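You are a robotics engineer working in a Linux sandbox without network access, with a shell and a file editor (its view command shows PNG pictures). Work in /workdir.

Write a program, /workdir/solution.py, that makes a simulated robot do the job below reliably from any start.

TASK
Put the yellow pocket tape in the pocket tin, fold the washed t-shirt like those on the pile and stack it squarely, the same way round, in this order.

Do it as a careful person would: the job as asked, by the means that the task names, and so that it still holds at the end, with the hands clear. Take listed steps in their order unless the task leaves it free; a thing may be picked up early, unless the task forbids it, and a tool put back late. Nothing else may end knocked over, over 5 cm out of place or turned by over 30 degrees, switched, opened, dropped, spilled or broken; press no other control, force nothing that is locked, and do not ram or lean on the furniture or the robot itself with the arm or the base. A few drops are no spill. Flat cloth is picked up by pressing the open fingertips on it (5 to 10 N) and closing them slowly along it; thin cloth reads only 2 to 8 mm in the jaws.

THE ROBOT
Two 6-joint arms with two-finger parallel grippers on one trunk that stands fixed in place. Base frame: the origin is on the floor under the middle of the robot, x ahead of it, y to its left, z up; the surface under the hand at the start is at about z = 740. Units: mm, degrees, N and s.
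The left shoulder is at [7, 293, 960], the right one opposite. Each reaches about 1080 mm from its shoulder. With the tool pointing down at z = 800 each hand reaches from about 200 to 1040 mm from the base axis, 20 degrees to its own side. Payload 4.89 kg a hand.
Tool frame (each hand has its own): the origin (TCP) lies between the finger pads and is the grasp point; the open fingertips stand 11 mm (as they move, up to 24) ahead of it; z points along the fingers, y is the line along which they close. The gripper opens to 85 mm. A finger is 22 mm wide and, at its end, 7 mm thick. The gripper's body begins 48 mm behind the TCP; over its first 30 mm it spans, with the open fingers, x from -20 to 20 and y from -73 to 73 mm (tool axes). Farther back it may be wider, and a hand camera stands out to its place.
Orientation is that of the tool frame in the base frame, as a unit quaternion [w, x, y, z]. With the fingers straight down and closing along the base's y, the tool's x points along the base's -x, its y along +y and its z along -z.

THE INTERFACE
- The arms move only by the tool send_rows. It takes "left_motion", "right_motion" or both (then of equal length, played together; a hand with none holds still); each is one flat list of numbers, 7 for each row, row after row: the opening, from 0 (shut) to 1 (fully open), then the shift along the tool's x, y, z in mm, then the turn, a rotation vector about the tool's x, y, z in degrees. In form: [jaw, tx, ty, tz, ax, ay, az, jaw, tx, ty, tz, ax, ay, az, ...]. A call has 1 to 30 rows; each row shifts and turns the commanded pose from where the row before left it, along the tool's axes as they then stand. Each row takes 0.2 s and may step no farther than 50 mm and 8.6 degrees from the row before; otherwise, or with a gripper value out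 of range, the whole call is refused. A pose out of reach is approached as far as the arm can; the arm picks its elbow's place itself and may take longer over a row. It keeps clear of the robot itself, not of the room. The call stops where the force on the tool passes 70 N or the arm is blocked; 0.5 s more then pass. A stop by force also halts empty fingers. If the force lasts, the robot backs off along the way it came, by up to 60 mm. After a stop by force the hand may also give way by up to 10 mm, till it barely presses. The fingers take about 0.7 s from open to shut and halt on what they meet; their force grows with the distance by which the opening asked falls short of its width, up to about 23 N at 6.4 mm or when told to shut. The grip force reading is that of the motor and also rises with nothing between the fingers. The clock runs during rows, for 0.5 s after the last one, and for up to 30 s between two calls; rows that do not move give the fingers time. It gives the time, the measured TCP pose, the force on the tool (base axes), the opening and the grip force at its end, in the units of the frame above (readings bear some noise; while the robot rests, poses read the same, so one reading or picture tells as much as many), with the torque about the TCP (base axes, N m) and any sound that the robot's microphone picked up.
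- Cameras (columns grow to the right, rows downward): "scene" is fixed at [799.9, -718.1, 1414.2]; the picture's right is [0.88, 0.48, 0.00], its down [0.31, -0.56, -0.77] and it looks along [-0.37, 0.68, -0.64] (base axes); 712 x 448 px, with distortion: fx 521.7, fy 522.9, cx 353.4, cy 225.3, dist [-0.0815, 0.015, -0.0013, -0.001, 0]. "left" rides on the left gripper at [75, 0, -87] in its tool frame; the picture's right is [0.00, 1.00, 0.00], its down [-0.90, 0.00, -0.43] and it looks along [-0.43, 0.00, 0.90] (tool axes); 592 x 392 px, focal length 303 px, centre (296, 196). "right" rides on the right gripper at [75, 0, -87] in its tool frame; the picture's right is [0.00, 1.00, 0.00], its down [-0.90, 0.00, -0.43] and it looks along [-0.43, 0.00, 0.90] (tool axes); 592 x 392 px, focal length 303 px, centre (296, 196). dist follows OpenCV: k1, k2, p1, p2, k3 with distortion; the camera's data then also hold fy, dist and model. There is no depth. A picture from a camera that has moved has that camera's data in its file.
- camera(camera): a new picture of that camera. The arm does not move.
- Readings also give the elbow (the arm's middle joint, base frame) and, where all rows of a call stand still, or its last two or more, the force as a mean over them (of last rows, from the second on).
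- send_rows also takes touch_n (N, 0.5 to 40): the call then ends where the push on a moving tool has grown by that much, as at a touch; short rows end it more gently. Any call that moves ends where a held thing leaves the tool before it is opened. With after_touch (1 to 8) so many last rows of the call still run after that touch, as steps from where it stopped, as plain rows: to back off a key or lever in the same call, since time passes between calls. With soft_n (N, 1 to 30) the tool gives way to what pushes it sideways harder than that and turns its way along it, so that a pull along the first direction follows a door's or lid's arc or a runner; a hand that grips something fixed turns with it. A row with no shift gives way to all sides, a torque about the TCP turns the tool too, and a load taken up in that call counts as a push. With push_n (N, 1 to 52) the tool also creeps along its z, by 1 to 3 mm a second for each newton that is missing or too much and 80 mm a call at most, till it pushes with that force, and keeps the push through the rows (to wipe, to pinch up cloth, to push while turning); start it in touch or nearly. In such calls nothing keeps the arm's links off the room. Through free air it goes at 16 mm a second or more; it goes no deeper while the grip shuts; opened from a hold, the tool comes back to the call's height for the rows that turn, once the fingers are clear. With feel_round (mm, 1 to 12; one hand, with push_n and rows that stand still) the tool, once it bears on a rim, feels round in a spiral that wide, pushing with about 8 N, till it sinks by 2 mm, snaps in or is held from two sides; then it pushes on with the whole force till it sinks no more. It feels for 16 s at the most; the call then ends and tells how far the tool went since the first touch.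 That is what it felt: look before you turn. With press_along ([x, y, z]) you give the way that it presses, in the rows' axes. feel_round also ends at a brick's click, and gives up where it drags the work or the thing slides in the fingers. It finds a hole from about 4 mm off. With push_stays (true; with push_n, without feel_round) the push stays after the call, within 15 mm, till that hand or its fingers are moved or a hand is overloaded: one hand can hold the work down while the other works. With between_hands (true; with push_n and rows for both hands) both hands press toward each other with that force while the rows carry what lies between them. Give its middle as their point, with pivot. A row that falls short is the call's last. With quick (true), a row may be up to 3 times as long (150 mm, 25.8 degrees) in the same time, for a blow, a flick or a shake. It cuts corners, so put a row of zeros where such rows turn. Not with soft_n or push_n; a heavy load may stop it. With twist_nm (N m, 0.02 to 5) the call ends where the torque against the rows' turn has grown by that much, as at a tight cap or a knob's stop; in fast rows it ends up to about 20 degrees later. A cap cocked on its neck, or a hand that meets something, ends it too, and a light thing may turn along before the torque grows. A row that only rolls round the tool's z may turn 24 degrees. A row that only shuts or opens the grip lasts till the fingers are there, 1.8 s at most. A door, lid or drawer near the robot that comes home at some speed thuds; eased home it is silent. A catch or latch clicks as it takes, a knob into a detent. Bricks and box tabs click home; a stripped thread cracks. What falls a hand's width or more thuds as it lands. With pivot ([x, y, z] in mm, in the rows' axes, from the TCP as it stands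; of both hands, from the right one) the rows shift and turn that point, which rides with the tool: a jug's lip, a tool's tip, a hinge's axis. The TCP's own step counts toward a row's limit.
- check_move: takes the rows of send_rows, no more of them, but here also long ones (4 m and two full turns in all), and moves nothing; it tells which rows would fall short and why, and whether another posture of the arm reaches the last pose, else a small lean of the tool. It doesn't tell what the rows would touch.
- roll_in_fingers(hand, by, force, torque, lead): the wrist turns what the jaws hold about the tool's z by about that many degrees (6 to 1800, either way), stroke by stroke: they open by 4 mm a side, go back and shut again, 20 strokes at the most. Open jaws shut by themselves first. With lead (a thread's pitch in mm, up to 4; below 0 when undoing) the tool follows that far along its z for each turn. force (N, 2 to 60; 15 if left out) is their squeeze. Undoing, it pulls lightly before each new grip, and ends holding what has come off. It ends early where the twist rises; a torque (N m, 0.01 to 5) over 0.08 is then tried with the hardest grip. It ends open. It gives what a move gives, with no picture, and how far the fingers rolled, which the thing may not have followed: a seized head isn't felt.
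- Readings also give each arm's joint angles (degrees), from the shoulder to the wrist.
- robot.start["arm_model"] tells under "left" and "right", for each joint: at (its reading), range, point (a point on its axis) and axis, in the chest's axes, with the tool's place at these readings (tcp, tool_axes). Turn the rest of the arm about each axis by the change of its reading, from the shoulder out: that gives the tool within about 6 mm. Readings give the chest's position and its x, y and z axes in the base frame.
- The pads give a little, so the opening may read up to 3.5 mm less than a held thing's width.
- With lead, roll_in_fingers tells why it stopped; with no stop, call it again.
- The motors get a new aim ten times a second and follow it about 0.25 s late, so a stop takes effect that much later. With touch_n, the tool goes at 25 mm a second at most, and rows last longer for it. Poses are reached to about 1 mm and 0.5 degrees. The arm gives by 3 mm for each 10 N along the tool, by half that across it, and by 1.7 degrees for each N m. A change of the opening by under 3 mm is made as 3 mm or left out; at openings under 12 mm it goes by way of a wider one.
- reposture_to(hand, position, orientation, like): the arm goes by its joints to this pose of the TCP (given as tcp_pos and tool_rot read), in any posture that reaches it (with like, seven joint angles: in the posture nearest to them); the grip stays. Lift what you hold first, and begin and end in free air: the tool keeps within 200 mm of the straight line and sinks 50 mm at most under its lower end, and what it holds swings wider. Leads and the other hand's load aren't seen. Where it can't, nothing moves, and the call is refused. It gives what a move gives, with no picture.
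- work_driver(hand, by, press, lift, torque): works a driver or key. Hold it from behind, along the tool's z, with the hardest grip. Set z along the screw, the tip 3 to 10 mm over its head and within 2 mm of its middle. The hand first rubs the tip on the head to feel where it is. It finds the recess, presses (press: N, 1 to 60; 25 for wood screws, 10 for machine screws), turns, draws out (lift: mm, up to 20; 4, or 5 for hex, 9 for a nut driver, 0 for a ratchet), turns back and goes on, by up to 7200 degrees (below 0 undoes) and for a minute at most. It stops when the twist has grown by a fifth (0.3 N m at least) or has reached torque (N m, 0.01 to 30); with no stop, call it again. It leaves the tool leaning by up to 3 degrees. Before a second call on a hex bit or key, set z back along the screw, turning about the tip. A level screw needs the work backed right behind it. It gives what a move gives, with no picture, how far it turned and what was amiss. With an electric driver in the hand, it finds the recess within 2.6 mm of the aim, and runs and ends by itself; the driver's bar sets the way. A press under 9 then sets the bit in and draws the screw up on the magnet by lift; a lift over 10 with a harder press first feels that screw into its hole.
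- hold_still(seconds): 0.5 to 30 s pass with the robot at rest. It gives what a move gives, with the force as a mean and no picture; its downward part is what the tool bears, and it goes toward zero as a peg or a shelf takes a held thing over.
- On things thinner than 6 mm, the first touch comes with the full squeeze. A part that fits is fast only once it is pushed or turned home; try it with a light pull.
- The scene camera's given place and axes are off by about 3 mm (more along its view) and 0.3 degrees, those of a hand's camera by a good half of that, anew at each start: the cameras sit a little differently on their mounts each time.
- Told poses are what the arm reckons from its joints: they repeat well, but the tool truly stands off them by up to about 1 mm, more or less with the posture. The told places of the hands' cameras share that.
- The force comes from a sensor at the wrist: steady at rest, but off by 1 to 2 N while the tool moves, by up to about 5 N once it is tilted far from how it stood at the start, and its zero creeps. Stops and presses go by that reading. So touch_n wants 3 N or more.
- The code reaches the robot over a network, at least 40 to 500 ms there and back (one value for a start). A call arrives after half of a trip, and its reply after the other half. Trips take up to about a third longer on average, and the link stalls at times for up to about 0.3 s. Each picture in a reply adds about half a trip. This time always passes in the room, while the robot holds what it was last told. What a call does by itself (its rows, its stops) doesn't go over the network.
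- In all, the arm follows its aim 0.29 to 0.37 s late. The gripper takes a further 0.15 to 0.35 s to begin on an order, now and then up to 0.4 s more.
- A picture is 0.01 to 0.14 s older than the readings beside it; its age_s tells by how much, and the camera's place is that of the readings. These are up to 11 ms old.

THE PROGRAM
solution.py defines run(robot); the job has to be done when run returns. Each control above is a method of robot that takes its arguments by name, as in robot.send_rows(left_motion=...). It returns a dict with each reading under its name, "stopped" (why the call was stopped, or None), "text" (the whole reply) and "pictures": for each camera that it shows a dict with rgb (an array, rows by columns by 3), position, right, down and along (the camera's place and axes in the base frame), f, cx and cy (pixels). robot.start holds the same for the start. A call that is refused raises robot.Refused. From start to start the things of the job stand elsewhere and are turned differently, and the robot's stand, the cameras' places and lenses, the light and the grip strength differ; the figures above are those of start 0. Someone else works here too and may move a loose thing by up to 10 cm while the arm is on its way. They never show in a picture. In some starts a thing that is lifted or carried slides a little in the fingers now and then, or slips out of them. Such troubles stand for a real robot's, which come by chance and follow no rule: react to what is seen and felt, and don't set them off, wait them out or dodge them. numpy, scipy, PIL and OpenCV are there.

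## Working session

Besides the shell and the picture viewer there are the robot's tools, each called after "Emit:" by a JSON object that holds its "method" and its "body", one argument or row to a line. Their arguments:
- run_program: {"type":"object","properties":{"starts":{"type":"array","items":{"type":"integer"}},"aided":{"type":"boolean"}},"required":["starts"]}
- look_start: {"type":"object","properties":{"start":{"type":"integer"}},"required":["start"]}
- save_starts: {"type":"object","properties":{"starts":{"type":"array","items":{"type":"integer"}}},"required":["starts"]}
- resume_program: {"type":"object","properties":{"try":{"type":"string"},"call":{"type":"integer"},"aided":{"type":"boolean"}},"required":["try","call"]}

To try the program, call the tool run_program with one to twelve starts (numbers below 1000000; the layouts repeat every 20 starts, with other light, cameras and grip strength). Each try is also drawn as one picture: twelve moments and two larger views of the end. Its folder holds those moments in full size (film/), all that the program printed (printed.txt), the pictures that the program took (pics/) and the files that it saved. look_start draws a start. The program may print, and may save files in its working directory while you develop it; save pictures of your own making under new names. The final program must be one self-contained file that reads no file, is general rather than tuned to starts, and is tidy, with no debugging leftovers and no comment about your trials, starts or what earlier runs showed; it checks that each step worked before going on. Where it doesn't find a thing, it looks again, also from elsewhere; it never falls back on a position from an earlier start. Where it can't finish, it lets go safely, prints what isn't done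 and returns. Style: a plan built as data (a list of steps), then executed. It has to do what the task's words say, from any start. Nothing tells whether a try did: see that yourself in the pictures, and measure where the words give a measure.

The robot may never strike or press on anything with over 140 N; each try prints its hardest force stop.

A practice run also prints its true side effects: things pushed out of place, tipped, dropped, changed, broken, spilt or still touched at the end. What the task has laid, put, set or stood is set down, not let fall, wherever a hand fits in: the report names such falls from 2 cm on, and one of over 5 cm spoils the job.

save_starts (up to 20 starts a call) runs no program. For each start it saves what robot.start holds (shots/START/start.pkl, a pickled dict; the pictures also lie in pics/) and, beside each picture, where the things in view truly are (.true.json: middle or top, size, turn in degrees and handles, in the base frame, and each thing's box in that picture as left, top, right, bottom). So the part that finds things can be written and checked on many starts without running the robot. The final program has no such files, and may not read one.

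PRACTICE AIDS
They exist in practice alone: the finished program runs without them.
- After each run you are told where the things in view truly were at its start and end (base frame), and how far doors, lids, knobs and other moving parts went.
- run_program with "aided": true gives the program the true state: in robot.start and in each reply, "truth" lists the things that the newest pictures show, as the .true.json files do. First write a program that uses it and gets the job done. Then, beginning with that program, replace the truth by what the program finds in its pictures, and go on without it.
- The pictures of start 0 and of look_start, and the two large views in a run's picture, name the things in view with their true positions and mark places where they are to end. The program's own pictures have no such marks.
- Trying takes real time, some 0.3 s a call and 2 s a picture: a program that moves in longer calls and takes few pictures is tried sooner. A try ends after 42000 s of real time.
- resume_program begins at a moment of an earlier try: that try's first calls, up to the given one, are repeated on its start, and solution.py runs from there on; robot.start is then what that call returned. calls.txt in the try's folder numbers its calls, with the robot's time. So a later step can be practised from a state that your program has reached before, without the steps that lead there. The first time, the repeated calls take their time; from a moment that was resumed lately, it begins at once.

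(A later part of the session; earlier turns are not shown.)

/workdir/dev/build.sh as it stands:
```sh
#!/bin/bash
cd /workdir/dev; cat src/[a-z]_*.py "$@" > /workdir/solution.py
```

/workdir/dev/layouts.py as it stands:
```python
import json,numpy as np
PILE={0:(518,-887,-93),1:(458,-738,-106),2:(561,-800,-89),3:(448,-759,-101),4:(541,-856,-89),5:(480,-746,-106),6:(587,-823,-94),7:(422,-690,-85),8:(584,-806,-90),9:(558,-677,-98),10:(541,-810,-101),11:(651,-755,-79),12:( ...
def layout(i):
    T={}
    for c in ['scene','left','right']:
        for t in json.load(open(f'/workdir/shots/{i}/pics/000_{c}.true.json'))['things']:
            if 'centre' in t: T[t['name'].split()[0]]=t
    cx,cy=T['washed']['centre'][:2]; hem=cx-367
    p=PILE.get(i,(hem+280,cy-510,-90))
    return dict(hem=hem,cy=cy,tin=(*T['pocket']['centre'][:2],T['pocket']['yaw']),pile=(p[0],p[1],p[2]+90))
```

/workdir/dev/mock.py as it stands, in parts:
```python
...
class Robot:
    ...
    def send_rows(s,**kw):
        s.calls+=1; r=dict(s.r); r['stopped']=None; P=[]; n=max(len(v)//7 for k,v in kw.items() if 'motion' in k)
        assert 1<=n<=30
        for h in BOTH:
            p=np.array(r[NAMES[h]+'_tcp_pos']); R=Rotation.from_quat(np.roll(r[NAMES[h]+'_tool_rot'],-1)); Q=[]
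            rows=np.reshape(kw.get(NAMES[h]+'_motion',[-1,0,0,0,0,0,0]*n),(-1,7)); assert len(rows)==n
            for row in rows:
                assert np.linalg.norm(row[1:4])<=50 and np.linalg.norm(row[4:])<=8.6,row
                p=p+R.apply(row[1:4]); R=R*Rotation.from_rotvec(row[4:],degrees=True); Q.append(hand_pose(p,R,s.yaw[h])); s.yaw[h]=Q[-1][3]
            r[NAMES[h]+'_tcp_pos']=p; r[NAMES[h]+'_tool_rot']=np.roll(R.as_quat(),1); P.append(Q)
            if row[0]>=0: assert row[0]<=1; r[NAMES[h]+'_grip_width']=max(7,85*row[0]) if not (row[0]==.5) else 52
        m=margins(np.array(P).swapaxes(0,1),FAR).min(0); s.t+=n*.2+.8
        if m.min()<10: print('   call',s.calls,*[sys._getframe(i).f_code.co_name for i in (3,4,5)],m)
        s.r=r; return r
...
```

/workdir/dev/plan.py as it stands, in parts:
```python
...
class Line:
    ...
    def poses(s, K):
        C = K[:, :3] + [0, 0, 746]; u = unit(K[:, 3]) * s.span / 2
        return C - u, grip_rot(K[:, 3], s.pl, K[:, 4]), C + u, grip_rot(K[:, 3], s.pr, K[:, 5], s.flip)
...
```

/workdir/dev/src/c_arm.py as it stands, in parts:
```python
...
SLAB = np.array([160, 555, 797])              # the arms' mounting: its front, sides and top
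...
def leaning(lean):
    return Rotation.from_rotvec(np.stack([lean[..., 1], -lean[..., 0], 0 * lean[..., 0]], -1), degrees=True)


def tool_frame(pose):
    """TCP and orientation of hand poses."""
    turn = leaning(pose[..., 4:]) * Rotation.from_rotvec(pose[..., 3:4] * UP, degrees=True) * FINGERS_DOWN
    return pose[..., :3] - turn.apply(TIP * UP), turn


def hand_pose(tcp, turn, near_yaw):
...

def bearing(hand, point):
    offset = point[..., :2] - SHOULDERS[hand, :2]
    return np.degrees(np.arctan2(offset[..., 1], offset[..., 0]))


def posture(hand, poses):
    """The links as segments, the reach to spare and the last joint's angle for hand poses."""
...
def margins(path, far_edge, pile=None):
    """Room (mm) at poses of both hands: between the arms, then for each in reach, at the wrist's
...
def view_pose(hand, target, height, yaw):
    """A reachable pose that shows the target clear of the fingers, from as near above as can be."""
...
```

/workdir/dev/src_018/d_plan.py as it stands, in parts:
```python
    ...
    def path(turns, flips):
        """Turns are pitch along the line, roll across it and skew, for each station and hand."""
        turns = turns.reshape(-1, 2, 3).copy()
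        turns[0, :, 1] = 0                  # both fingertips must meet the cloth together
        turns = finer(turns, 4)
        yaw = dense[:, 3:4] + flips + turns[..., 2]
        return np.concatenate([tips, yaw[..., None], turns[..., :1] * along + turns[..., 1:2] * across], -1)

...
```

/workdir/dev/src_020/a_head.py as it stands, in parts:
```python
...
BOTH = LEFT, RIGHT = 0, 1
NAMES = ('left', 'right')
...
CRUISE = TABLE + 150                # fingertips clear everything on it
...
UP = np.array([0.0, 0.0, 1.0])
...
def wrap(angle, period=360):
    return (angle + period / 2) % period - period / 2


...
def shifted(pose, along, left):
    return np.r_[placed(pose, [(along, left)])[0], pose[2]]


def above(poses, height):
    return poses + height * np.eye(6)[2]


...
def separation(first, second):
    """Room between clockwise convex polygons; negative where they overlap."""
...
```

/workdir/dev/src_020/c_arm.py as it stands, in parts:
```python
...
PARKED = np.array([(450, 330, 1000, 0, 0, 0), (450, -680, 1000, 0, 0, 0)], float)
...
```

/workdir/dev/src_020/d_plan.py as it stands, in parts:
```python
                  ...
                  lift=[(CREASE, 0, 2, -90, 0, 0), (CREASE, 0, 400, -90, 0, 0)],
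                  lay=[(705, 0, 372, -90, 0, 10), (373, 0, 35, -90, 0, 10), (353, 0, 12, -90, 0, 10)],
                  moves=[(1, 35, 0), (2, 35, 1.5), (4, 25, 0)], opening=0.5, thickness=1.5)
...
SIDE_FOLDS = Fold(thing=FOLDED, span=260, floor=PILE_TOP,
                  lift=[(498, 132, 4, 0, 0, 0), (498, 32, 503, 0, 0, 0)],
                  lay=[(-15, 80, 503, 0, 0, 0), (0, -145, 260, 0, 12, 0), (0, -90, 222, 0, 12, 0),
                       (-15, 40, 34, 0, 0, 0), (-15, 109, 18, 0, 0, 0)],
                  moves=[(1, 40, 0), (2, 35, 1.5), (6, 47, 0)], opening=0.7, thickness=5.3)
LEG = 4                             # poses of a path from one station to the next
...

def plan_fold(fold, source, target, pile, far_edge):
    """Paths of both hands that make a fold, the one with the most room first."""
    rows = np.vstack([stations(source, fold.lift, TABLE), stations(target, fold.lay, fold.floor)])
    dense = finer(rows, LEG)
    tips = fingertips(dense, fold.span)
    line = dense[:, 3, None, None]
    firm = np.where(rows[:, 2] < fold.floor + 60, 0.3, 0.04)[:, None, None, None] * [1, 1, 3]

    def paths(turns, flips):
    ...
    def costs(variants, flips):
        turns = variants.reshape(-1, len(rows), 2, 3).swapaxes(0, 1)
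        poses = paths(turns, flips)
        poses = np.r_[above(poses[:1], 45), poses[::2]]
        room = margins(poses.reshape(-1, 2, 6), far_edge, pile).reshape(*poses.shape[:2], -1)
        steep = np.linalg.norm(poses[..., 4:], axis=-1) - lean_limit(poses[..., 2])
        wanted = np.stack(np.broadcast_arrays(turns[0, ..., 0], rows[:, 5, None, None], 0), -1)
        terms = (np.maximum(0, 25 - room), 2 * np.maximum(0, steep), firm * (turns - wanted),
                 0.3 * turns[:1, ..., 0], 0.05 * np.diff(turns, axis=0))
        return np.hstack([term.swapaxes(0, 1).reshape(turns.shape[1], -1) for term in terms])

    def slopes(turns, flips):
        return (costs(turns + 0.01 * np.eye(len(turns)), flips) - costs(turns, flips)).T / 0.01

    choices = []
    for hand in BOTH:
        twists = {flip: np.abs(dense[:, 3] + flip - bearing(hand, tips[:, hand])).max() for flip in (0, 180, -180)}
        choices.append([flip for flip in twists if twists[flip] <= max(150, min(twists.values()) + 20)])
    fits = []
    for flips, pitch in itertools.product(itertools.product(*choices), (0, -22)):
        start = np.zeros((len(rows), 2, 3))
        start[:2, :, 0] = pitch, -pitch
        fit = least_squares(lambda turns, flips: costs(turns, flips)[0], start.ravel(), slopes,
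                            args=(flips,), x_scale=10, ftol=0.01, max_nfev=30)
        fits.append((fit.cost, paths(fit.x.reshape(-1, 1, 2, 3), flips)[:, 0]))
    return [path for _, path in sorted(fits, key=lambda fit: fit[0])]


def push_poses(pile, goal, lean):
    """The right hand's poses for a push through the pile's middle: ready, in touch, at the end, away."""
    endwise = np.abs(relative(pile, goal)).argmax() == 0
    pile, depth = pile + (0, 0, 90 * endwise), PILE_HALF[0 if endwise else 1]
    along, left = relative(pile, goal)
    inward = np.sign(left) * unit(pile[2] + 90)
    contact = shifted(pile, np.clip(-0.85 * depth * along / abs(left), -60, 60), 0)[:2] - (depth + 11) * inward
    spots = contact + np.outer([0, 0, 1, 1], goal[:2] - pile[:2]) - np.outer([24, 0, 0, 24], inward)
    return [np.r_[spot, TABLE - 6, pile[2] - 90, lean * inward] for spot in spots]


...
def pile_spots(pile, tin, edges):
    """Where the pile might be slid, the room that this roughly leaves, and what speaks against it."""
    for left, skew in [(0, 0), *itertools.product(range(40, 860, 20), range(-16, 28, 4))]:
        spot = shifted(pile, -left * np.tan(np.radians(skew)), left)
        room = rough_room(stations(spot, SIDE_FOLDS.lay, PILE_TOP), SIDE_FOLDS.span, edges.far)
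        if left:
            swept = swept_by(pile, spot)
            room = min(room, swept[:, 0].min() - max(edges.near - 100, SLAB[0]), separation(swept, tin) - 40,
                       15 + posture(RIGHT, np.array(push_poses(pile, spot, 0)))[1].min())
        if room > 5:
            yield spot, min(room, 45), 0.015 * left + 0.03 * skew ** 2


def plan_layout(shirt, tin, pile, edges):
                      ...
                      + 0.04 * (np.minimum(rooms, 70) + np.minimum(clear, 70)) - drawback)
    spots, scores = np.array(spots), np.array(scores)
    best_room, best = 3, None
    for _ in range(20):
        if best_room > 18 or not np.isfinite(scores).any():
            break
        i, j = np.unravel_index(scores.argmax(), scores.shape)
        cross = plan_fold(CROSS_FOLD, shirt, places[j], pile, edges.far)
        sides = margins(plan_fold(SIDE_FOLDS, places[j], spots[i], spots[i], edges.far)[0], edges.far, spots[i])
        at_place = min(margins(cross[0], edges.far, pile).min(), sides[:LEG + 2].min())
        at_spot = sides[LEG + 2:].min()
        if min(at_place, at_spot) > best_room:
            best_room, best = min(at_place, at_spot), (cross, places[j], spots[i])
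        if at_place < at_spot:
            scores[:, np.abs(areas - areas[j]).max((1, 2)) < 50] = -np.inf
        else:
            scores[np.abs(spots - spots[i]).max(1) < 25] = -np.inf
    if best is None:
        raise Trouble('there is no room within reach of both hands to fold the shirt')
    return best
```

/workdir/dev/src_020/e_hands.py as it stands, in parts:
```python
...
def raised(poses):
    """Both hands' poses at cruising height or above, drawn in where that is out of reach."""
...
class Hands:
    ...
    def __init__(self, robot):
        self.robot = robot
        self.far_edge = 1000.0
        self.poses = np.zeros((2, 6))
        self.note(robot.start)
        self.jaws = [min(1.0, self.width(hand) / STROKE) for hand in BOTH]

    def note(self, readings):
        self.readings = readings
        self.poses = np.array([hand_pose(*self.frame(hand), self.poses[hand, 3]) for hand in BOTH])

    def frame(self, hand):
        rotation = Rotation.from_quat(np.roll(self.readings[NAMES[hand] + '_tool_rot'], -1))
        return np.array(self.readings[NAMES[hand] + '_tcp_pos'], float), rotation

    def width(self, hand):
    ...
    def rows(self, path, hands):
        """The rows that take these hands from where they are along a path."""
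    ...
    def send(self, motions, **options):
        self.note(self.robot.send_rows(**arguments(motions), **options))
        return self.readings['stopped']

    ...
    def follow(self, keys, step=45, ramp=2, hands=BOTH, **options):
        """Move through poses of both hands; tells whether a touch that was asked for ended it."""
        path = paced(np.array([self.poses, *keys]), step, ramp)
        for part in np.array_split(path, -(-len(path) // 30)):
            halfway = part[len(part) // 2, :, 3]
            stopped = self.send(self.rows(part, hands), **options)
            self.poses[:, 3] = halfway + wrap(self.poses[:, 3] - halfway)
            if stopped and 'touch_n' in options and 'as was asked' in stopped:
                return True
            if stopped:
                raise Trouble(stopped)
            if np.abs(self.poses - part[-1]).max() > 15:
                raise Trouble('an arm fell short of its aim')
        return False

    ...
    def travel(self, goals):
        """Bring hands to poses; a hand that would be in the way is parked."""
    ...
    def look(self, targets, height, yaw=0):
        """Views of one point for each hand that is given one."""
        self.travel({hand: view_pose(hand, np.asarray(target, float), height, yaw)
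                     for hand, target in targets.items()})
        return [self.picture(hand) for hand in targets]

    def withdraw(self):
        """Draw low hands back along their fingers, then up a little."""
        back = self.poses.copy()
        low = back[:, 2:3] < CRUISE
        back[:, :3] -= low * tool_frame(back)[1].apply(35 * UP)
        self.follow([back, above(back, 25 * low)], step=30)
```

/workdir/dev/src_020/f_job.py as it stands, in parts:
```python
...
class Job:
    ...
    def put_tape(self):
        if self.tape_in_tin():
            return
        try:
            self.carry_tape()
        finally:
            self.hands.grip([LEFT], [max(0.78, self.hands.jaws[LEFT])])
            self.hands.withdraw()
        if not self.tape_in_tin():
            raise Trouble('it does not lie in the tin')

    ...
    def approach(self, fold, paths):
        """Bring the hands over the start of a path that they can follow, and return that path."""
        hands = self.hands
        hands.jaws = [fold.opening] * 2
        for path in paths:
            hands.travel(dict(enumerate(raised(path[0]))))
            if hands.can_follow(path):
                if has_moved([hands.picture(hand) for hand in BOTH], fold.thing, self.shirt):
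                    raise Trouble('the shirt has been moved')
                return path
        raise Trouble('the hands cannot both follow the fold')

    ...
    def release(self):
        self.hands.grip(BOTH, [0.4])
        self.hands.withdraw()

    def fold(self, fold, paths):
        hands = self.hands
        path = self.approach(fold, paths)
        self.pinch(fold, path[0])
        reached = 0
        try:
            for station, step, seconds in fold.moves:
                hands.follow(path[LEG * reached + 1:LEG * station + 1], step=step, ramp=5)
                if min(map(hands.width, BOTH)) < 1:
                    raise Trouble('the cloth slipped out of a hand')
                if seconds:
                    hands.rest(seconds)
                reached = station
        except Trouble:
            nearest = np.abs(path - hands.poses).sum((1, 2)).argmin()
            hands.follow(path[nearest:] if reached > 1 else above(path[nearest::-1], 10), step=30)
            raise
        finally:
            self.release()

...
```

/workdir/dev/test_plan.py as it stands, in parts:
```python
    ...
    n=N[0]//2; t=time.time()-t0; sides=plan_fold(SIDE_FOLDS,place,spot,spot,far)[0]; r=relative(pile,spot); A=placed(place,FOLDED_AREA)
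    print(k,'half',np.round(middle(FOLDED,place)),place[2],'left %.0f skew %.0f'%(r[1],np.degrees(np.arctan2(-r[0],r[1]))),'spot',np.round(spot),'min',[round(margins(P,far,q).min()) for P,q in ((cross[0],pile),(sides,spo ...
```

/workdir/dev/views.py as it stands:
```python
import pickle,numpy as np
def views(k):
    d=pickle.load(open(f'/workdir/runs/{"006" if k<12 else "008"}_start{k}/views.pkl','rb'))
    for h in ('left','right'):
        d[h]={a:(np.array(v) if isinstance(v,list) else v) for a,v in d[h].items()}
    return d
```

```bash
cd /workdir/dev; python - <<'E'
import re
def sub(f,a,b):
    s=open('src/'+f).read(); assert s.count(a)==1,(f,a,s.count(a)); open('src/'+f,'w').write(s.replace(a,b))
# yaw from the joints
sub('e_hands.py',"""        self.poses = np.zeros((2, 6))
        self.note(robot.start)""","""        self.note(robot.start)""")
sub('e_hands.py',"""        self.poses = np.array([hand_pose(*self.frame(hand), self.poses[hand, 3]) for hand in BOTH])

    def frame(self, hand):
        rotation = Rotation.from_quat(np.roll(self.readings[NAMES[hand] + '_tool_rot'], -1))
        return np.array(self.readings[NAMES[hand] + '_tcp_pos'], float), rotation
""","""        self.poses = np.array([self.read_pose(hand) for hand in BOTH])

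    def read_pose(self, hand):
        tcp, turn, joints = (np.array(self.readings[f'{NAMES[hand]}_{key}'], float)
                             for key in ('tcp_pos', 'tool_rot', 'joint angles'))
        wound = joints[0] - joints[-1]
        return hand_pose(tcp, Rotation.from_quat(np.roll(turn, -1)), wound if hand == RIGHT else -wound)
""")
sub('e_hands.py',"""            halfway = part[len(part) // 2, :, 3]
            stopped = self.send(self.rows(part, hands), **options)
            self.poses[:, 3] = halfway + wrap(self.poses[:, 3] - halfway)
""","""            stopped = self.send(self.rows(part, hands), **options)
""")
sub('e_hands.py',"""        \"\"\"Views of one point for each hand that is given one.\"\"\"
        self.travel({hand: view_pose(hand, np.asarray(target, float), height, yaw)
                     for hand, target in targets.items()})
""","""        \"\"\"Views of one point for each hand that is given one; the other is parked.\"\"\"
        self.travel({hand: view_pose(hand, np.asarray(targets[hand], float), height, yaw)
                     if hand in targets else PARKED[hand] for hand in BOTH})
""")
# planner seeds, room
sub('d_plan.py',"""    for flips, pitch in itertools.product(itertools.product(*choices), (0, -22)):
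        start = np.zeros((len(rows), 2, 3))
        start[:2, :, 0] = pitch, -pitch
""","""    for flips, (pitch, roll) in itertools.product(itertools.product(*choices), [(0, 0), (-22, 0), (0, -30)]):
        start = np.zeros((len(rows), 2, 3))
        start[:2, :, 0] = pitch, -pitch
        start[2:, LEFT, 1] = roll
""")
sub('d_plan.py',"""    spots = contact + np.outer([0, 0, 1, 1], goal[:2] - pile[:2]) - np.outer([24, 0, 0, 24], inward)
""","""    way = shifted(pile, 1.15 * along, left)[:2] - pile[:2]          # the pile lags a slanting push
    spots = contact + np.outer([0, 0, 1, 1], way) - np.outer([24, 0, 0, 24], inward)
""")
sub('f_job.py',"""        for path in paths:
            hands.travel""","""        for path in paths:
            if margins(path, hands.far_edge).min() < 0:
                continue
            hands.travel""")
sub('f_job.py',"""            hands.follow(path[nearest:] if reached > 1 else above(path[nearest::-1], 10), step=30)
""","""            hands.follow(above(path[nearest::-1], 10), step=30)
""")
sub('d_plan.py',"lay=[(705, 0, 372, -90, 0, 10), (373, 0, 35, -90, 0, 10), (353, 0, 12, -90, 0, 10)]","lay=[(755, 0, 372, -90, 0, 10), (395, 0, 35, -90, 0, 20), (353, 0, 13, -90, 0, 22)]")
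sub('d_plan.py',"""                  lay=[(-15, 80, 503, 0, 0, 0), (0, -145, 260, 0, 12, 0), (0, -90, 222, 0, 12, 0),
                       (-15, 40, 34, 0, 0, 0), (-15, 109, 18, 0, 0, 0)],""","""                  lay=[(-19, 80, 503, 0, 0, 0), (-4, -145, 260, 0, 12, 0), (-4, -90, 222, 0, 12, 0),
                       (-19, 40, 34, 0, 0, 0), (-19, 109, 18, 0, 0, 0)],""")
s=open('mock.py').read()
s=s.replace("            if row[0]>=0:","            r[NAMES[h]+'_joint angles']=[0,(-1 if h else 1)*Q[-1][3]]\n            if row[0]>=0:"); open('mock.py','w').write(s)
E
export OMP_NUM_THREADS=1; (python test_plan.py 0 1 2 3 4 5 6 7 8 9 > o0.txt &  python test_plan.py 10 11 12 13 14 15 16 17 18 19 > o1.txt; wait); cat o0.txt o1.txt
```

```text
0 half [ 741. -253.] 24.0 left 380 skew 24 spot [ 369. -499.   -3.] min [25, 13] clear -2 12 n 1 t 10
1 half [560. -69.] -80.0 left 260 skew 8 spot [ 495. -478.  -16.] min [25, 25] clear 30 35 n 1 t 10
2 half [593. -53.] -96.0 left 380 skew 8 spot [ 501. -421.    1.] min [21, 25] clear 27 26 n 1 t 8
3 half [718.  -9.] -16.0 left 300 skew 4 spot [ 485. -461.  -11.] min [25, 25] clear 31 30 n 1 t 9
4 half [ 806. -191.] 16.0 left 400 skew 16 spot [ 419. -458.    1.] min [25, 24] clear 21 27 n 1 t 17
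5 half [591. -53.] -96.0 left 300 skew 4 spot [ 543. -452.  -16.] min [19, 20] clear 34 54 n 1 t 7
6 half [ 581. -101.] -96.0 left 380 skew 8 spot [ 560. -440.   -4.] min [25, 19] clear -3 5 n 1 t 7
7 half [560. -53.] -80.0 left 260 skew 0 spot [ 399. -431.    5.] min [25, 22] clear 26 25 n 1 t 10
8 half [785. 219.] -104.0 left 380 skew 4 spot [ 557. -426.    0.] min [23, 25] clear -2 305 n 2 t 6
9 half [583. -85.] -96.0 left 240 skew 4 spot [ 575. -437.   -8.] min [25, 22] clear 19 15 n 1 t 7
10 half [603. -53.] -104.0 left 380 skew 8 spot [ 561. -427.  -11.] min [25, 18] clear 40 40 n 2 t 12
11 half [621.  -5.] -96.0 left 380 skew 0 spot [ 578. -382.   11.] min [20, 25] clear 6 13 n 1 t 4
12 half [ 804. -146.] 8.0 left 380 skew 8 spot [ 408. -429.    3.] min [25, 20] clear 27 28 n 1 t 9
13 half [574. -69.] -88.0 left 180 skew -0 spot [ 520. -428.   -3.] min [25, 23] clear 29 23 n 1 t 6
14 half [593. -53.] -104.0 left 360 skew 4 spot [ 466. -430.    4.] min [25, 25] clear 17 19 n 1 t 8
15 half [586.  11.] -80.0 left 240 skew 0 spot [ 469. -410.    6.] min [25, 25] clear 86 70 n 3 t 14
16 half [605. -37.] -104.0 left 280 skew -0 spot [ 562. -420.   -6.] min [25, 20] clear 33 44 n 2 t 8
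17 half [588. -85.] -80.0 left 440 skew 20 spot [ 592. -459.  -13.] min [25, 24] clear 1 3 n 1 t 5
18 half [ 562. -101.] -88.0 left 340 skew 12 spot [ 532. -436.    1.] min [25, 25] clear 6 1 n 1 t 8
19 half [ 816. -100.] 0.0 left 460 skew 4 spot [ 411. -409.   21.] min [25, 20] clear 28 13 n 1 t 7
```

```bash
cd /workdir/dev; export OMP_NUM_THREADS=1; (python mock.py 0 1 2 3 4 5 6 7 8 9 > o0.txt 2>&1 &  python mock.py 10 11 12 13 14 15 16 17 18 19 > o1.txt 2>&1; wait); cat o0.txt o1.txt | grep -v -E "^Done|half|sides" | cut -c1-170; ./build.sh log.py
```

```text
layout 0
   call 34 travel approach fold [ -7. 135. 307. 495. 222. 338.  40. 459. 229. 272. 591.]
   call 35 pinch fold fold_onto_pile [ -4. 139. 307. 495. 275. 291.  91. 489. 229. 272. 559.]
   call 46 move slide_pile return_pile [330. 230. 496. 568. 222. 351.  -0. 225. 704. -16.  58.]
   call 47 move slide_pile return_pile [340. 230. 496. 568. 222. 351. -16. 231. 705. -31.  57.]
   call 48 move slide_pile return_pile [347. 230. 496. 568. 222. 351. -16. 247. 502. -31.  59.]
  time 148 calls 51 cpu 21
layout 1
  time 155 calls 51 cpu 18
layout 2
   call 23 withdraw release fold [ -1. 137. 510. 250. 275. 573. 158. 338. 600. 272. 173.]
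   call 24 travel look find [-37. 122. 504. 251. 240. 393. 140. 338. 600. 196. 200.]
  time 166 calls 52 cpu 16
layout 3
   call 6 move carry_tape put_tape [380.  25. 439. 701.   8. 103. 299. 365. 568. 246. 372.]
   call 7 carry_tape put_tape carry_out [380.  25. 439. 701.   8. 103. 299. 365. 568. 246. 372.]
   call 34 travel approach fold [ 51. 241. 498. 420. 223. 355.  10. 389. 195. 272. 610.]
  time 150 calls 51 cpu 16
layout 4
   call 34 travel approach fold [ 25. 120. 120. 457. 223. 353.   8. 488. 249. 272. 658.]
  time 152 calls 51 cpu 20
layout 5
   call 23 withdraw release fold [  0. 138. 510. 202. 275. 572. 159. 338. 552. 272. 171.]
   call 24 travel look find [-36. 123. 504. 203. 240. 393. 141. 338. 552. 195. 198.]
  time 162 calls 52 cpu 18
layout 6
   call 23 withdraw release fold [  9. 135. 498. 263. 276. 561. 206. 343. 616. 273. 163.]
  time 166 calls 51 cpu 14
layout 7
  time 156 calls 51 cpu 14
layout 8
  time 164 calls 51 cpu 13
layout 9
  time 163 calls 51 cpu 14
layout 10
   call 23 withdraw release fold [ -2. 142. 513. 243. 276. 580. 137. 341. 581. 272. 188.]
   call 24 travel look find [-36. 127. 503. 245. 239. 393. 118. 341. 581. 201. 215.]
  time 168 calls 52 cpu 14
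layout 11
   call 24 travel look find [  5. 151. 496. 358. 222. 351. 151. 355. 725. 190. 184.]
  time 158 calls 52 cpu 15
layout 12
   call 34 travel approach fold [ 37. 183.  90. 411. 223. 353.   8. 483. 193. 272. 658.]
  time 154 calls 52 cpu 17
layout 13
  time 157 calls 51 cpu 11
layout 14
   call 23 withdraw release fold [  9. 146. 506. 301. 278. 574. 151. 331. 612. 272. 213.]
   call 24 travel look find [ -7. 137. 496. 305. 222. 351.  42. 331. 494. 272. 240.]
  time 156 calls 51 cpu 11
layout 15
  time 164 calls 52 cpu 20
layout 16
  time 163 calls 51 cpu 19
layout 17
   call 26 travel slide_pile fetch_pile [463. 230. 496. 668. 222. 351.   4. 380. 447. 272. 657.]
   call 27 move slide_pile fetch_pile [463. 230. 496. 668. 222. 351.   5. 380. 447. 272. 678.]
  time 162 calls 51 cpu 17
layout 18
  time 161 calls 51 cpu 12
layout 19
   call 34 travel approach fold [ 19. 235.  49. 406. 223. 353.   8. 448. 202. 272. 646.]
  time 151 calls 51 cpu 16
```

```bash
cd /workdir/dev; python - <<'E'
def sub(f,a,b):
    s=open('src/'+f).read(); assert s.count(a)==1,(f,a,s.count(a)); open('src/'+f,'w').write(s.replace(a,b))
sub('c_arm.py',"""def bearing(hand, point):""","""def drawn_back(poses, way):
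    \"\"\"Hand poses moved back along their fingers.\"\"\"
    along = leaning(poses.reshape(-1, 6)[:, 4:]).apply(-UP)
    return poses - way * np.c_[along, 0 * along].reshape(poses.shape)


def bearing(hand, point):""")
sub('d_plan.py',"""        poses = np.r_[above(poses[:1], 45), poses[::2]]
""","""        poses = with_ends(poses[::2])
""")
sub('d_plan.py',"""def plan_fold(""","""def with_ends(path):
    \"\"\"A fold's path with the poses before the pinch and after the release.\"\"\"
    return np.r_[above(path[:1], 45), path, above(drawn_back(path[-1:], 35), 25)]


def plan_fold(""")
sub('d_plan.py',"""            room = min(room, swept[:, 0].min() - max(edges.near - 100, SLAB[0]), separation(swept, tin) - 40,
                       15 + posture(RIGHT, np.array(push_poses(pile, spot, 0)))[1].min())
""","""            pushes = [(PARKED[LEFT], pose) for pose in push_poses(pile, spot, 0) + push_poses(spot, pile, 10)]
            room = min(room, swept[:, 0].min() - max(edges.near - 100, SLAB[0]), separation(swept, tin) - 40,
                       10 + margins(np.array(pushes), edges.far).min())
""")
sub('d_plan.py',"""        sides = margins(plan_fold(SIDE_FOLDS, places[j], spots[i], spots[i], edges.far)[0], edges.far, spots[i])
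        at_place = min(margins(cross[0], edges.far, pile).min(), sides[:LEG + 2].min())
        at_spot = sides[LEG + 2:].min()
""","""        sides = plan_fold(SIDE_FOLDS, places[j], spots[i], spots[i], edges.far)
        rooms = margins(with_ends(sides[0]), edges.far, spots[i])
        at_place = min(margins(with_ends(cross[0]), edges.far, pile).min(), rooms[:LEG + 3].min())
        at_spot = rooms[LEG + 3:].min()
""")
sub('e_hands.py',"""        back = self.poses.copy()
        low = back[:, 2:3] < CRUISE
        back[:, :3] -= low * tool_frame(back)[1].apply(35 * UP)
""","""        low = self.poses[:, 2:3] < CRUISE
        back = drawn_back(self.poses, 35 * low)
""")
sub('f_job.py',"""            hands.travel(dict(enumerate(raised(path[0]))))
""","""            heights = np.array([above(path[0], height) for height in (150, 100, 45)])
            hands.travel(dict(enumerate(heights[np.minimum(15, margins(heights, hands.far_edge).min(1)).argmax()])))
""")
sub('f_job.py',"""        finally:
            self.release()

""","""        finally:
            self.release()
        hands.follow(path[path[:, :, 2].min(1) > fold.floor + 130][-1:])

""")
s=open('test_plan.py').read(); s=s.replace("margins(P,far,q)","margins(with_ends(P),far,q)"); open('test_plan.py','w').write(s)
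E
export OMP_NUM_THREADS=1; (python mock.py 0 1 2 3 4 5 6 7 8 9 > o0.txt 2>&1 &  python mock.py 10 11 12 13 14 15 16 17 18 19 > o1.txt 2>&1; wait); cat o0.txt o1.txt | grep -v -E "^Done|sides" | cut -c1-170 | paste -s | sed 's/layout/\nlayout/g; s/ \+/ /g'
```

```text
layout 0	 half [ 738. -253.] 24.0 spot [ 369. -499. -3.]	 call 46 travel look find [ -2. 64. 194. 614. 234. 183. 277. 441. 538. 230. 352.]	 call 50 move slide_pile return_pile [330. 230. 496. 568. 222. 351. -0. 225. 704. -16. 58.]	 call 51 move slide_pile return_pile [339. 230. 496. 568. 222. 351. -16. 230. 705. -31. 57.]	 call 52 move slide_pile return_pile [347. 230. 496. 568. 222. 351. -16. 247. 502. -31. 59.]	 time 160 calls 55 cpu 19	
layout 1	 half [569. -69.] -80.0 spot [ 495. -478. -16.]	 time 160 calls 53 cpu 15	
layout 2	 half [590. -53.] -96.0 spot [ 501. -421. 1.]	 time 164 calls 53 cpu 15	
layout 3	 call 6 move carry_tape put_tape [380. 25. 439. 701. 8. 103. 299. 365. 568. 246. 372.]	 call 7 carry_tape put_tape carry_out [380. 25. 439. 701. 8. 103. 299. 365. 568. 246. 372.]	 half [715. -9.] -16.0 spot [ 485. -461. -11.]	 time 154 calls 53 cpu 17	
layout 4	 half [ 803. -191.] 16.0 spot [ 419. -458. 1.]	 time 154 calls 53 cpu 17	
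layout 5	 half [588. -53.] -96.0 spot [ 543. -452. -16.]	 time 161 calls 53 cpu 14	
layout 6	 half [ 578. -101.] -96.0 spot [ 560. -440. -4.]	 time 169 calls 53 cpu 13	
layout 7	 half [557. -53.] -80.0 spot [ 399. -431. 5.]	 time 158 calls 53 cpu 14	
layout 8	 half [782. 219.] -104.0 spot [ 557. -426. 0.]	 time 169 calls 53 cpu 12	
layout 9	 half [571. -85.] -88.0 spot [ 526. -450. -8.]	 time 166 calls 53 cpu 12	
layout 10	 half [602. -37.] -96.0 spot [ 590. -412. -11.]	 time 167 calls 53 cpu 23	
layout 11	 half [618. -5.] -96.0 spot [ 578. -382. 11.]	 time 155 calls 53 cpu 12	
layout 12	 half [ 801. -146.] 8.0 spot [ 408. -429. 3.]	 call 35 travel approach fold [ 30. 183. 90. 407. 223. 353. 10. 483. 193. 272. 647.]	 time 155 calls 53 cpu 20	
layout 13	 half [597. -53.] -80.0 spot [ 520. -428. -3.]	 time 160 calls 53 cpu 14	
layout 14	 half [590. -53.] -104.0 spot [ 466. -430. 4.]	 time 161 calls 53 cpu 12	
layout 15	 half [583. 11.] -80.0 spot [ 469. -410. 6.]	 time 161 calls 53 cpu 18	
layout 16	 half [609. -21.] -80.0 spot [ 562. -420. -6.]	 time 166 calls 53 cpu 19	
layout 17	 half [585. -85.] -80.0 spot [ 592. -459. -13.]	 call 27 travel slide_pile fetch_pile [463. 230. 496. 668. 222. 351. 4. 380. 447. 272. 657.]	 call 28 move slide_pile fetch_pile [463. 230. 496. 668. 222. 351. 5. 380. 447. 272. 678.]	 time 164 calls 53 cpu 12	
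layout 18	 half [ 559. -101.] -88.0 spot [ 532. -436. 1.]	 time 164 calls 53 cpu 13	
layout 19	 half [802. -68.] 0.0 spot [ 411. -409. 21.]	 time 157 calls 54 cpu 16
```

```bash
cd /workdir/dev; ./build.sh log.py
```

```text
(no output)
```

Emit:
{"method": "run_program", "body": {
  "starts": [3000,3019,3001,3011,3012,3002,3003,3005,3008,3009,3013,3014]
}}

```text
start 3000: the program ran to its end; ended at 42 s after 25 calls; force stops 0; side effects: none; picture: runs/022_start3000/film.png
truly, at the start (base frame, mm): yellow pocket tape middle [393.0, -2.0, 753.0], turned -92.0 degrees; pocket tin top [586.0, 75.0, 743.0], turned -58.0 degrees; washed orange crew t-shirt middle [605.0, -340.0, 742.0], its own corners (two of the hem, then the upper outer ends) [[238.0, -91.0, 742.0], [238.0, -589.0, 742.0], [788.0, -702.0, 741.0], [787.0, 22.0, 741.0]], the middle of its top edge [919.0, -340.0, 742.0], 100% lying open; pocket tin middle [586.0, 75.0, 754.0], turned 32.0 degrees; folded orange crew t-shirt middle [518.0, -887.0, 789.0], turned -93.0 degrees
truly, at the end (base frame, mm): yellow pocket tape middle [393.0, -2.0, 753.0], turned -92.0 degrees; pocket tin top [586.0, 75.0, 743.0], turned -58.0 degrees; washed orange crew t-shirt middle [605.0, -340.0, 742.0], its own corners (two of the hem, then the upper outer ends) [[238.0, -91.0, 742.0], [238.0, -589.0, 742.0], [788.0, -702.0, 741.0], [787.0, 22.0, 741.0]], the middle of its top edge [919.0, -340.0, 742.0], 100% lying open; folded orange crew t-shirt middle [518.0, -887.0, 789.0], turned -93.0 degrees; folded orange crew t-shirt middle [528.0, -896.0, 769.0], turned -92.0 degrees; folded orange crew t-shirt middle [534.0, -893.0, 749.0], turned -95.0 degrees; pocket tin middle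 [586.0, 75.0, 754.0], turned 32.0 degrees
Could not find the things: the tape, the tin, the shirt and the pile are not all to be seen.
Could not find the things: the tape, the tin, the shirt and the pile are not all to be seen.
Not done: find the things; put the tape in the tin; fold the shirt across; check the cross fold; slide the pile within reach of both hands; fold the sides under, onto the pile; check the stack.

start 3019: the program ran to its end; ended at 211 s after 86 calls; force stops 0; side effects: none; picture: runs/022_start3019/film.png
truly, at the start (base frame, mm): yellow pocket tape middle [384.0, 220.0, 753.0], turned 8.0 degrees; pocket tin top [524.0, 89.0, 743.0], turned -63.0 degrees; washed orange crew t-shirt middle [655.0, -240.0, 742.0], its own corners (two of the hem, then the upper outer ends) [[288.0, 9.0, 742.0], [288.0, -489.0, 742.0], [838.0, -602.0, 741.0], [837.0, 122.0, 741.0]], the middle of its top edge [969.0, -240.0, 742.0], 100% lying open; pocket tin middle [524.0, 89.0, 754.0], turned 27.0 degrees
truly, at the end (base frame, mm): yellow pocket tape middle [525.0, 91.0, 757.0], turned -63.0 degrees; pocket tin top [523.0, 89.0, 743.0], turned -63.0 degrees; washed orange crew t-shirt middle [589.0, -835.0, 810.0], its own corners (two of the hem, then the upper outer ends) [[708.0, -742.0, 800.0], [733.0, -798.0, 800.0], [594.0, -758.0, 800.0], [674.0, -844.0, 808.0]], the middle of its top edge [754.0, -762.0, 800.0], 28% lying open; folded orange crew t-shirt middle [605.0, -820.0, 789.0], turned -68.0 degrees; folded orange crew t-shirt middle [611.0, -830.0, 769.0], turned -67.0 degrees; folded orange crew t-shirt middle [615.0, -831.0, 749.0], turned -68.0 degrees; pocket tin middle [523.0, 89.0, 754.0],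 turned 27.0 degrees
Done.

start 3001: the program ran to its end; ended at 209 s after 86 calls; force stops 0; side effects: none; picture: runs/022_start3001/film.png
truly, at the start (base frame, mm): yellow pocket tape middle [288.0, 157.0, 753.0], turned -133.0 degrees; pocket tin top [535.0, 206.0, 743.0], turned -91.0 degrees; washed orange crew t-shirt middle [605.0, -190.0, 742.0], its own corners (two of the hem, then the upper outer ends) [[238.0, 59.0, 742.0], [238.0, -439.0, 742.0], [787.0, -552.0, 741.0], [787.0, 172.0, 741.0]], the middle of its top edge [918.0, -190.0, 742.0], 100% lying open; pocket tin middle [535.0, 206.0, 754.0], turned -1.0 degrees
truly, at the end (base frame, mm): yellow pocket tape middle [534.0, 205.0, 757.0], turned 179.0 degrees; pocket tin top [535.0, 206.0, 743.0], turned -91.0 degrees; washed orange crew t-shirt middle [455.0, -733.0, 812.0], its own corners (two of the hem, then the upper outer ends) [[603.0, -747.0, 800.0], [595.0, -801.0, 800.0], [523.0, -690.0, 800.0], [501.0, -783.0, 813.0]], the middle of its top edge [630.0, -770.0, 800.0], 27% lying open; folded orange crew t-shirt middle [461.0, -733.0, 789.0], turned -106.0 degrees; pocket tin middle [535.0, 206.0, 754.0], turned -1.0 degrees
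Done.

start 3011: the program ran to its end; ended at 235 s after 96 calls; force stops 0; side effects: none; picture: runs/022_start3011/film.png
truly, at the start (base frame, mm): yellow pocket tape middle [518.0, 168.0, 753.0], turned -75.0 degrees; pocket tin top [662.0, 255.0, 743.0], turned -122.0 degrees; washed orange crew t-shirt middle [755.0, -190.0, 742.0], its own corners (two of the hem, then the upper outer ends) [[388.0, 59.0, 742.0], [388.0, -439.0, 742.0], [937.0, -552.0, 741.0], [937.0, 172.0, 741.0]], the middle of its top edge [1068.0, -190.0, 742.0], 100% lying open; pocket tin middle [662.0, 255.0, 754.0], turned -32.0 degrees
truly, at the end (base frame, mm): yellow pocket tape middle [663.0, 254.0, 757.0], turned -32.0 degrees; pocket tin top [662.0, 255.0, 743.0], turned -122.0 degrees; washed orange crew t-shirt middle [647.0, -750.0, 812.0], its own corners (two of the hem, then the upper outer ends) [[779.0, -695.0, 801.0], [795.0, -738.0, 800.0], [683.0, -674.0, 800.0], [706.0, -774.0, 808.0]], the middle of its top edge [820.0, -702.0, 800.0], 27% lying open; folded orange crew t-shirt middle [654.0, -746.0, 789.0], turned -78.0 degrees; folded orange crew t-shirt middle [662.0, -749.0, 769.0], turned -77.0 degrees; folded orange crew t-shirt middle [667.0, -746.0, 749.0], turned -78.0 degrees; pocket tin middle [662.0, 255.0, 754.0], turned -32.0 degrees
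Could not put the tape in the tin: stopped in row 7 (left hand): the held thing left the tool; the commanded pose is now the measured one.
Done.

start 3012: the program ran to its end; ended at 203 s after 86 calls; force stops 0; side effects: none; picture: runs/022_start3012/film.png
truly, at the start (base frame, mm): yellow pocket tape middle [350.0, 98.0, 753.0], turned -34.0 degrees; pocket tin top [540.0, 159.0, 743.0], turned -58.0 degrees; washed orange crew t-shirt middle [655.0, -290.0, 742.0], its own corners (two of the hem, then the upper outer ends) [[288.0, -41.0, 742.0], [288.0, -539.0, 742.0], [838.0, -652.0, 741.0], [837.0, 72.0, 741.0]], the middle of its top edge [969.0, -290.0, 742.0], 100% lying open; pocket tin middle [540.0, 159.0, 754.0], turned 32.0 degrees
truly, at the end (base frame, mm): yellow pocket tape middle [539.0, 156.0, 757.0], turned -58.0 degrees; pocket tin top [540.0, 159.0, 743.0], turned -58.0 degrees; washed orange crew t-shirt middle [467.0, -794.0, 811.0], its own corners (two of the hem, then the upper outer ends) [[609.0, -754.0, 800.0], [601.0, -809.0, 800.0], [501.0, -732.0, 800.0], [535.0, -841.0, 814.0]], the middle of its top edge [647.0, -775.0, 801.0], 28% lying open; folded orange crew t-shirt middle [483.0, -794.0, 789.0], turned -87.0 degrees; folded orange crew t-shirt middle [492.0, -792.0, 769.0], turned -86.0 degrees; folded orange crew t-shirt middle [497.0, -794.0, 749.0], turned -87.0 degrees; pocket tin middle [540.0, 159.0, 754.0], turned 32.0 degrees
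Done.

start 3002: the program ran to its end; ended at 239 s after 96 calls; force stops 0; side effects: none; picture: runs/022_start3002/film.png
truly, at the start (base frame, mm): yellow pocket tape middle [413.0, 112.0, 753.0], turned -76.0 degrees; pocket tin top [571.0, 213.0, 743.0], turned -98.0 degrees; washed orange crew t-shirt middle [655.0, -240.0, 742.0], its own corners (two of the hem, then the upper outer ends) [[288.0, 9.0, 742.0], [288.0, -489.0, 742.0], [837.0, -602.0, 741.0], [837.0, 122.0, 741.0]], the middle of its top edge [968.0, -240.0, 742.0], 100% lying open; pocket tin middle [571.0, 213.0, 754.0], turned -8.0 degrees
truly, at the end (base frame, mm): yellow pocket tape middle [571.0, 216.0, 757.0], turned -8.0 degrees; pocket tin top [571.0, 213.0, 743.0], turned -98.0 degrees; washed orange crew t-shirt middle [555.0, -793.0, 811.0], its own corners (two of the hem, then the upper outer ends) [[688.0, -739.0, 800.0], [713.0, -818.0, 800.0], [603.0, -732.0, 800.0], [604.0, -836.0, 809.0]], the middle of its top edge [730.0, -775.0, 801.0], 28% lying open; folded orange crew t-shirt middle [563.0, -790.0, 789.0], turned -89.0 degrees; folded orange crew t-shirt middle [573.0, -792.0, 769.0], turned -88.0 degrees; folded orange crew t-shirt middle [578.0, -794.0, 749.0], turned -90.0 degrees; pocket tin middle [571.0, 213.0, 754.0], turned -8.0 degrees
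Could not put the tape in the tin: stopped in row 5 (left hand): the held thing left the tool; the commanded pose is now the measured one.
Done.

start 3003: the program ran to its end; ended at 193 s after 86 calls; force stops 0; side effects: none; picture: runs/022_start3003/film.png
truly, at the start (base frame, mm): yellow pocket tape middle [322.0, 275.0, 753.0], turned 62.0 degrees; pocket tin top [457.0, 156.0, 743.0], turned -64.0 degrees; washed orange crew t-shirt middle [605.0, -190.0, 742.0], its own corners (two of the hem, then the upper outer ends) [[238.0, 59.0, 742.0], [238.0, -439.0, 742.0], [788.0, -552.0, 741.0], [787.0, 172.0, 741.0]], the middle of its top edge [919.0, -190.0, 742.0], 100% lying open; pocket tin middle [457.0, 156.0, 754.0], turned 26.0 degrees
truly, at the end (base frame, mm): yellow pocket tape middle [457.0, 157.0, 757.0], turned 27.0 degrees; pocket tin top [457.0, 156.0, 743.0], turned -64.0 degrees; washed orange crew t-shirt middle [434.0, -745.0, 812.0], its own corners (two of the hem, then the upper outer ends) [[585.0, -719.0, 800.0], [564.0, -801.0, 800.0], [489.0, -692.0, 800.0], [498.0, -797.0, 808.0]], the middle of its top edge [602.0, -778.0, 800.0], 28% lying open; pocket tin middle [457.0, 156.0, 754.0], turned 26.0 degrees
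Done.

start 3005: the program ran to its end; ended at 209 s after 86 calls; force stops 0; side effects: none; picture: runs/022_start3005/film.png
truly, at the start (base frame, mm): yellow pocket tape middle [292.0, 149.0, 753.0], turned 56.0 degrees; pocket tin top [521.0, 225.0, 743.0], turned -98.0 degrees; washed orange crew t-shirt middle [605.0, -190.0, 742.0], its own corners (two of the hem, then the upper outer ends) [[238.0, 59.0, 742.0], [238.0, -439.0, 742.0], [787.0, -552.0, 741.0], [787.0, 172.0, 741.0]], the middle of its top edge [918.0, -190.0, 742.0], 100% lying open; pocket tin middle [521.0, 225.0, 754.0], turned -8.0 degrees
truly, at the end (base frame, mm): yellow pocket tape middle [521.0, 225.0, 757.0], turned -8.0 degrees; pocket tin top [521.0, 225.0, 743.0], turned -98.0 degrees; washed orange crew t-shirt middle [472.0, -738.0, 812.0], its own corners (two of the hem, then the upper outer ends) [[620.0, -745.0, 800.0], [606.0, -791.0, 800.0], [531.0, -694.0, 800.0], [520.0, -800.0, 810.0]], the middle of its top edge [649.0, -774.0, 800.0], 28% lying open; folded orange crew t-shirt middle [487.0, -737.0, 789.0], turned -104.0 degrees; folded orange crew t-shirt middle [494.0, -744.0, 769.0], turned -103.0 degrees; folded orange crew t-shirt middle [498.0, -744.0, 749.0], turned -104.0 degrees; pocket tin middle [521.0, 225.0, 754.0], turned -8.0 degrees
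Done.

start 3008: the program ran to its end; ended at 247 s after 92 calls; force stops 0; side effects: none; picture: runs/022_start3008/film.png
truly, at the start (base frame, mm): yellow pocket tape middle [401.0, 54.0, 753.0], turned 9.0 degrees; pocket tin top [571.0, 31.0, 743.0], turned -101.0 degrees; washed orange crew t-shirt middle [705.0, -290.0, 742.0], its own corners (two of the hem, then the upper outer ends) [[338.0, -41.0, 742.0], [338.0, -539.0, 742.0], [887.0, -652.0, 741.0], [887.0, 72.0, 741.0]], the middle of its top edge [1018.0, -290.0, 742.0], 100% lying open; pocket tin middle [571.0, 31.0, 754.0], turned -11.0 degrees
truly, at the end (base frame, mm): yellow pocket tape middle [571.0, 29.0, 757.0], turned 80.0 degrees; pocket tin top [571.0, 31.0, 743.0], turned -101.0 degrees; washed orange crew t-shirt middle [570.0, -800.0, 813.0], its own corners (two of the hem, then the upper outer ends) [[723.0, -764.0, 800.0], [709.0, -818.0, 800.0], [618.0, -762.0, 800.0], [640.0, -854.0, 818.0]], the middle of its top edge [746.0, -786.0, 800.0], 27% lying open; folded orange crew t-shirt middle [581.0, -795.0, 789.0], turned -89.0 degrees; folded orange crew t-shirt middle [590.0, -795.0, 769.0], turned -87.0 degrees; folded orange crew t-shirt middle [594.0, -798.0, 749.0], turned -88.0 degrees; pocket tin middle [571.0, 31.0, 754.0], turned -11.0 degrees
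Done.

start 3009: the program ran to its end; ended at 223 s after 86 calls; force stops 0; side effects: none; picture: runs/022_start3009/film.png
truly, at the start (base frame, mm): yellow pocket tape middle [428.0, 325.0, 753.0], turned -164.0 degrees; pocket tin top [513.0, 186.0, 743.0], turned -107.0 degrees; washed orange crew t-shirt middle [705.0, -140.0, 742.0], its own corners (two of the hem, then the upper outer ends) [[338.0, 109.0, 742.0], [338.0, -389.0, 742.0], [887.0, -502.0, 741.0], [887.0, 222.0, 741.0]], the middle of its top edge [1018.0, -140.0, 742.0], 100% lying open; pocket tin middle [513.0, 186.0, 754.0], turned -17.0 degrees
truly, at the end (base frame, mm): yellow pocket tape middle [511.0, 187.0, 757.0], turned -107.0 degrees; pocket tin top [513.0, 186.0, 743.0], turned -107.0 degrees; washed orange crew t-shirt middle [541.0, -669.0, 811.0], its own corners (two of the hem, then the upper outer ends) [[687.0, -663.0, 800.0], [678.0, -711.0, 800.0], [587.0, -615.0, 800.0], [593.0, -715.0, 813.0]], the middle of its top edge [720.0, -690.0, 800.0], 27% lying open; folded orange crew t-shirt middle [556.0, -666.0, 789.0], turned -99.0 degrees; folded orange crew t-shirt middle [565.0, -680.0, 769.0], turned -98.0 degrees; folded orange crew t-shirt middle [570.0, -678.0, 749.0], turned -99.0 degrees; pocket tin middle [513.0, 186.0, 754.0], turned -17.0 degrees
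Done.

start 3013: the program ran to its end; ended at 220 s after 96 calls; force stops 0; side effects: none; picture: runs/022_start3013/film.png
truly, at the start (base frame, mm): yellow pocket tape middle [366.0, 325.0, 753.0], turned 96.0 degrees; pocket tin top [565.0, 200.0, 743.0], turned -81.0 degrees; washed orange crew t-shirt middle [705.0, -140.0, 742.0], its own corners (two of the hem, then the upper outer ends) [[338.0, 109.0, 742.0], [338.0, -389.0, 742.0], [887.0, -502.0, 741.0], [887.0, 222.0, 741.0]], the middle of its top edge [1018.0, -140.0, 742.0], 100% lying open; pocket tin middle [565.0, 200.0, 754.0], turned 9.0 degrees
truly, at the end (base frame, mm): yellow pocket tape middle [564.0, 201.0, 757.0], turned 99.0 degrees; pocket tin top [565.0, 200.0, 743.0], turned -81.0 degrees; washed orange crew t-shirt middle [506.0, -607.0, 812.0], its own corners (two of the hem, then the upper outer ends) [[655.0, -578.0, 800.0], [649.0, -642.0, 800.0], [558.0, -553.0, 800.0], [560.0, -672.0, 815.0]], the middle of its top edge [683.0, -603.0, 800.0], 28% lying open; folded orange crew t-shirt middle [514.0, -602.0, 789.0], turned -93.0 degrees; folded orange crew t-shirt middle [525.0, -607.0, 769.0], turned -91.0 degrees; folded orange crew t-shirt middle [529.0, -610.0, 749.0], turned -93.0 degrees; pocket tin middle [565.0, 200.0, 754.0], turned 9.0 degrees
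Could not put the tape in the tin: stopped in row 11 (left hand): the held thing left the tool; the commanded pose is now the measured one.
Done.

start 3014: the program ran to its end; ended at 208 s after 86 calls; force stops 0; side effects: none; picture: runs/022_start3014/film.png
truly, at the start (base frame, mm): yellow pocket tape middle [480.0, 58.0, 753.0], turned -176.0 degrees; pocket tin top [663.0, 204.0, 743.0], turned -120.0 degrees; washed orange crew t-shirt middle [705.0, -240.0, 742.0], its own corners (two of the hem, then the upper outer ends) [[338.0, 9.0, 742.0], [338.0, -489.0, 742.0], [888.0, -602.0, 741.0], [887.0, 122.0, 741.0]], the middle of its top edge [1019.0, -240.0, 742.0], 100% lying open; pocket tin middle [663.0, 204.0, 754.0], turned -30.0 degrees
truly, at the end (base frame, mm): yellow pocket tape middle [662.0, 204.0, 757.0], turned -120.0 degrees; pocket tin top [663.0, 204.0, 743.0], turned -120.0 degrees; washed orange crew t-shirt middle [507.0, -784.0, 810.0], its own corners (two of the hem, then the upper outer ends) [[647.0, -733.0, 800.0], [657.0, -809.0, 800.0], [559.0, -732.0, 800.0], [570.0, -843.0, 809.0]], the middle of its top edge [688.0, -756.0, 800.0], 28% lying open; folded orange crew t-shirt middle [520.0, -777.0, 789.0], turned -84.0 degrees; folded orange crew t-shirt middle [529.0, -772.0, 769.0], turned -83.0 degrees; folded orange crew t-shirt middle [534.0, -774.0, 749.0], turned -84.0 degrees; pocket tin middle [663.0, 204.0, 754.0], turned -30.0 degrees
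Done.
```

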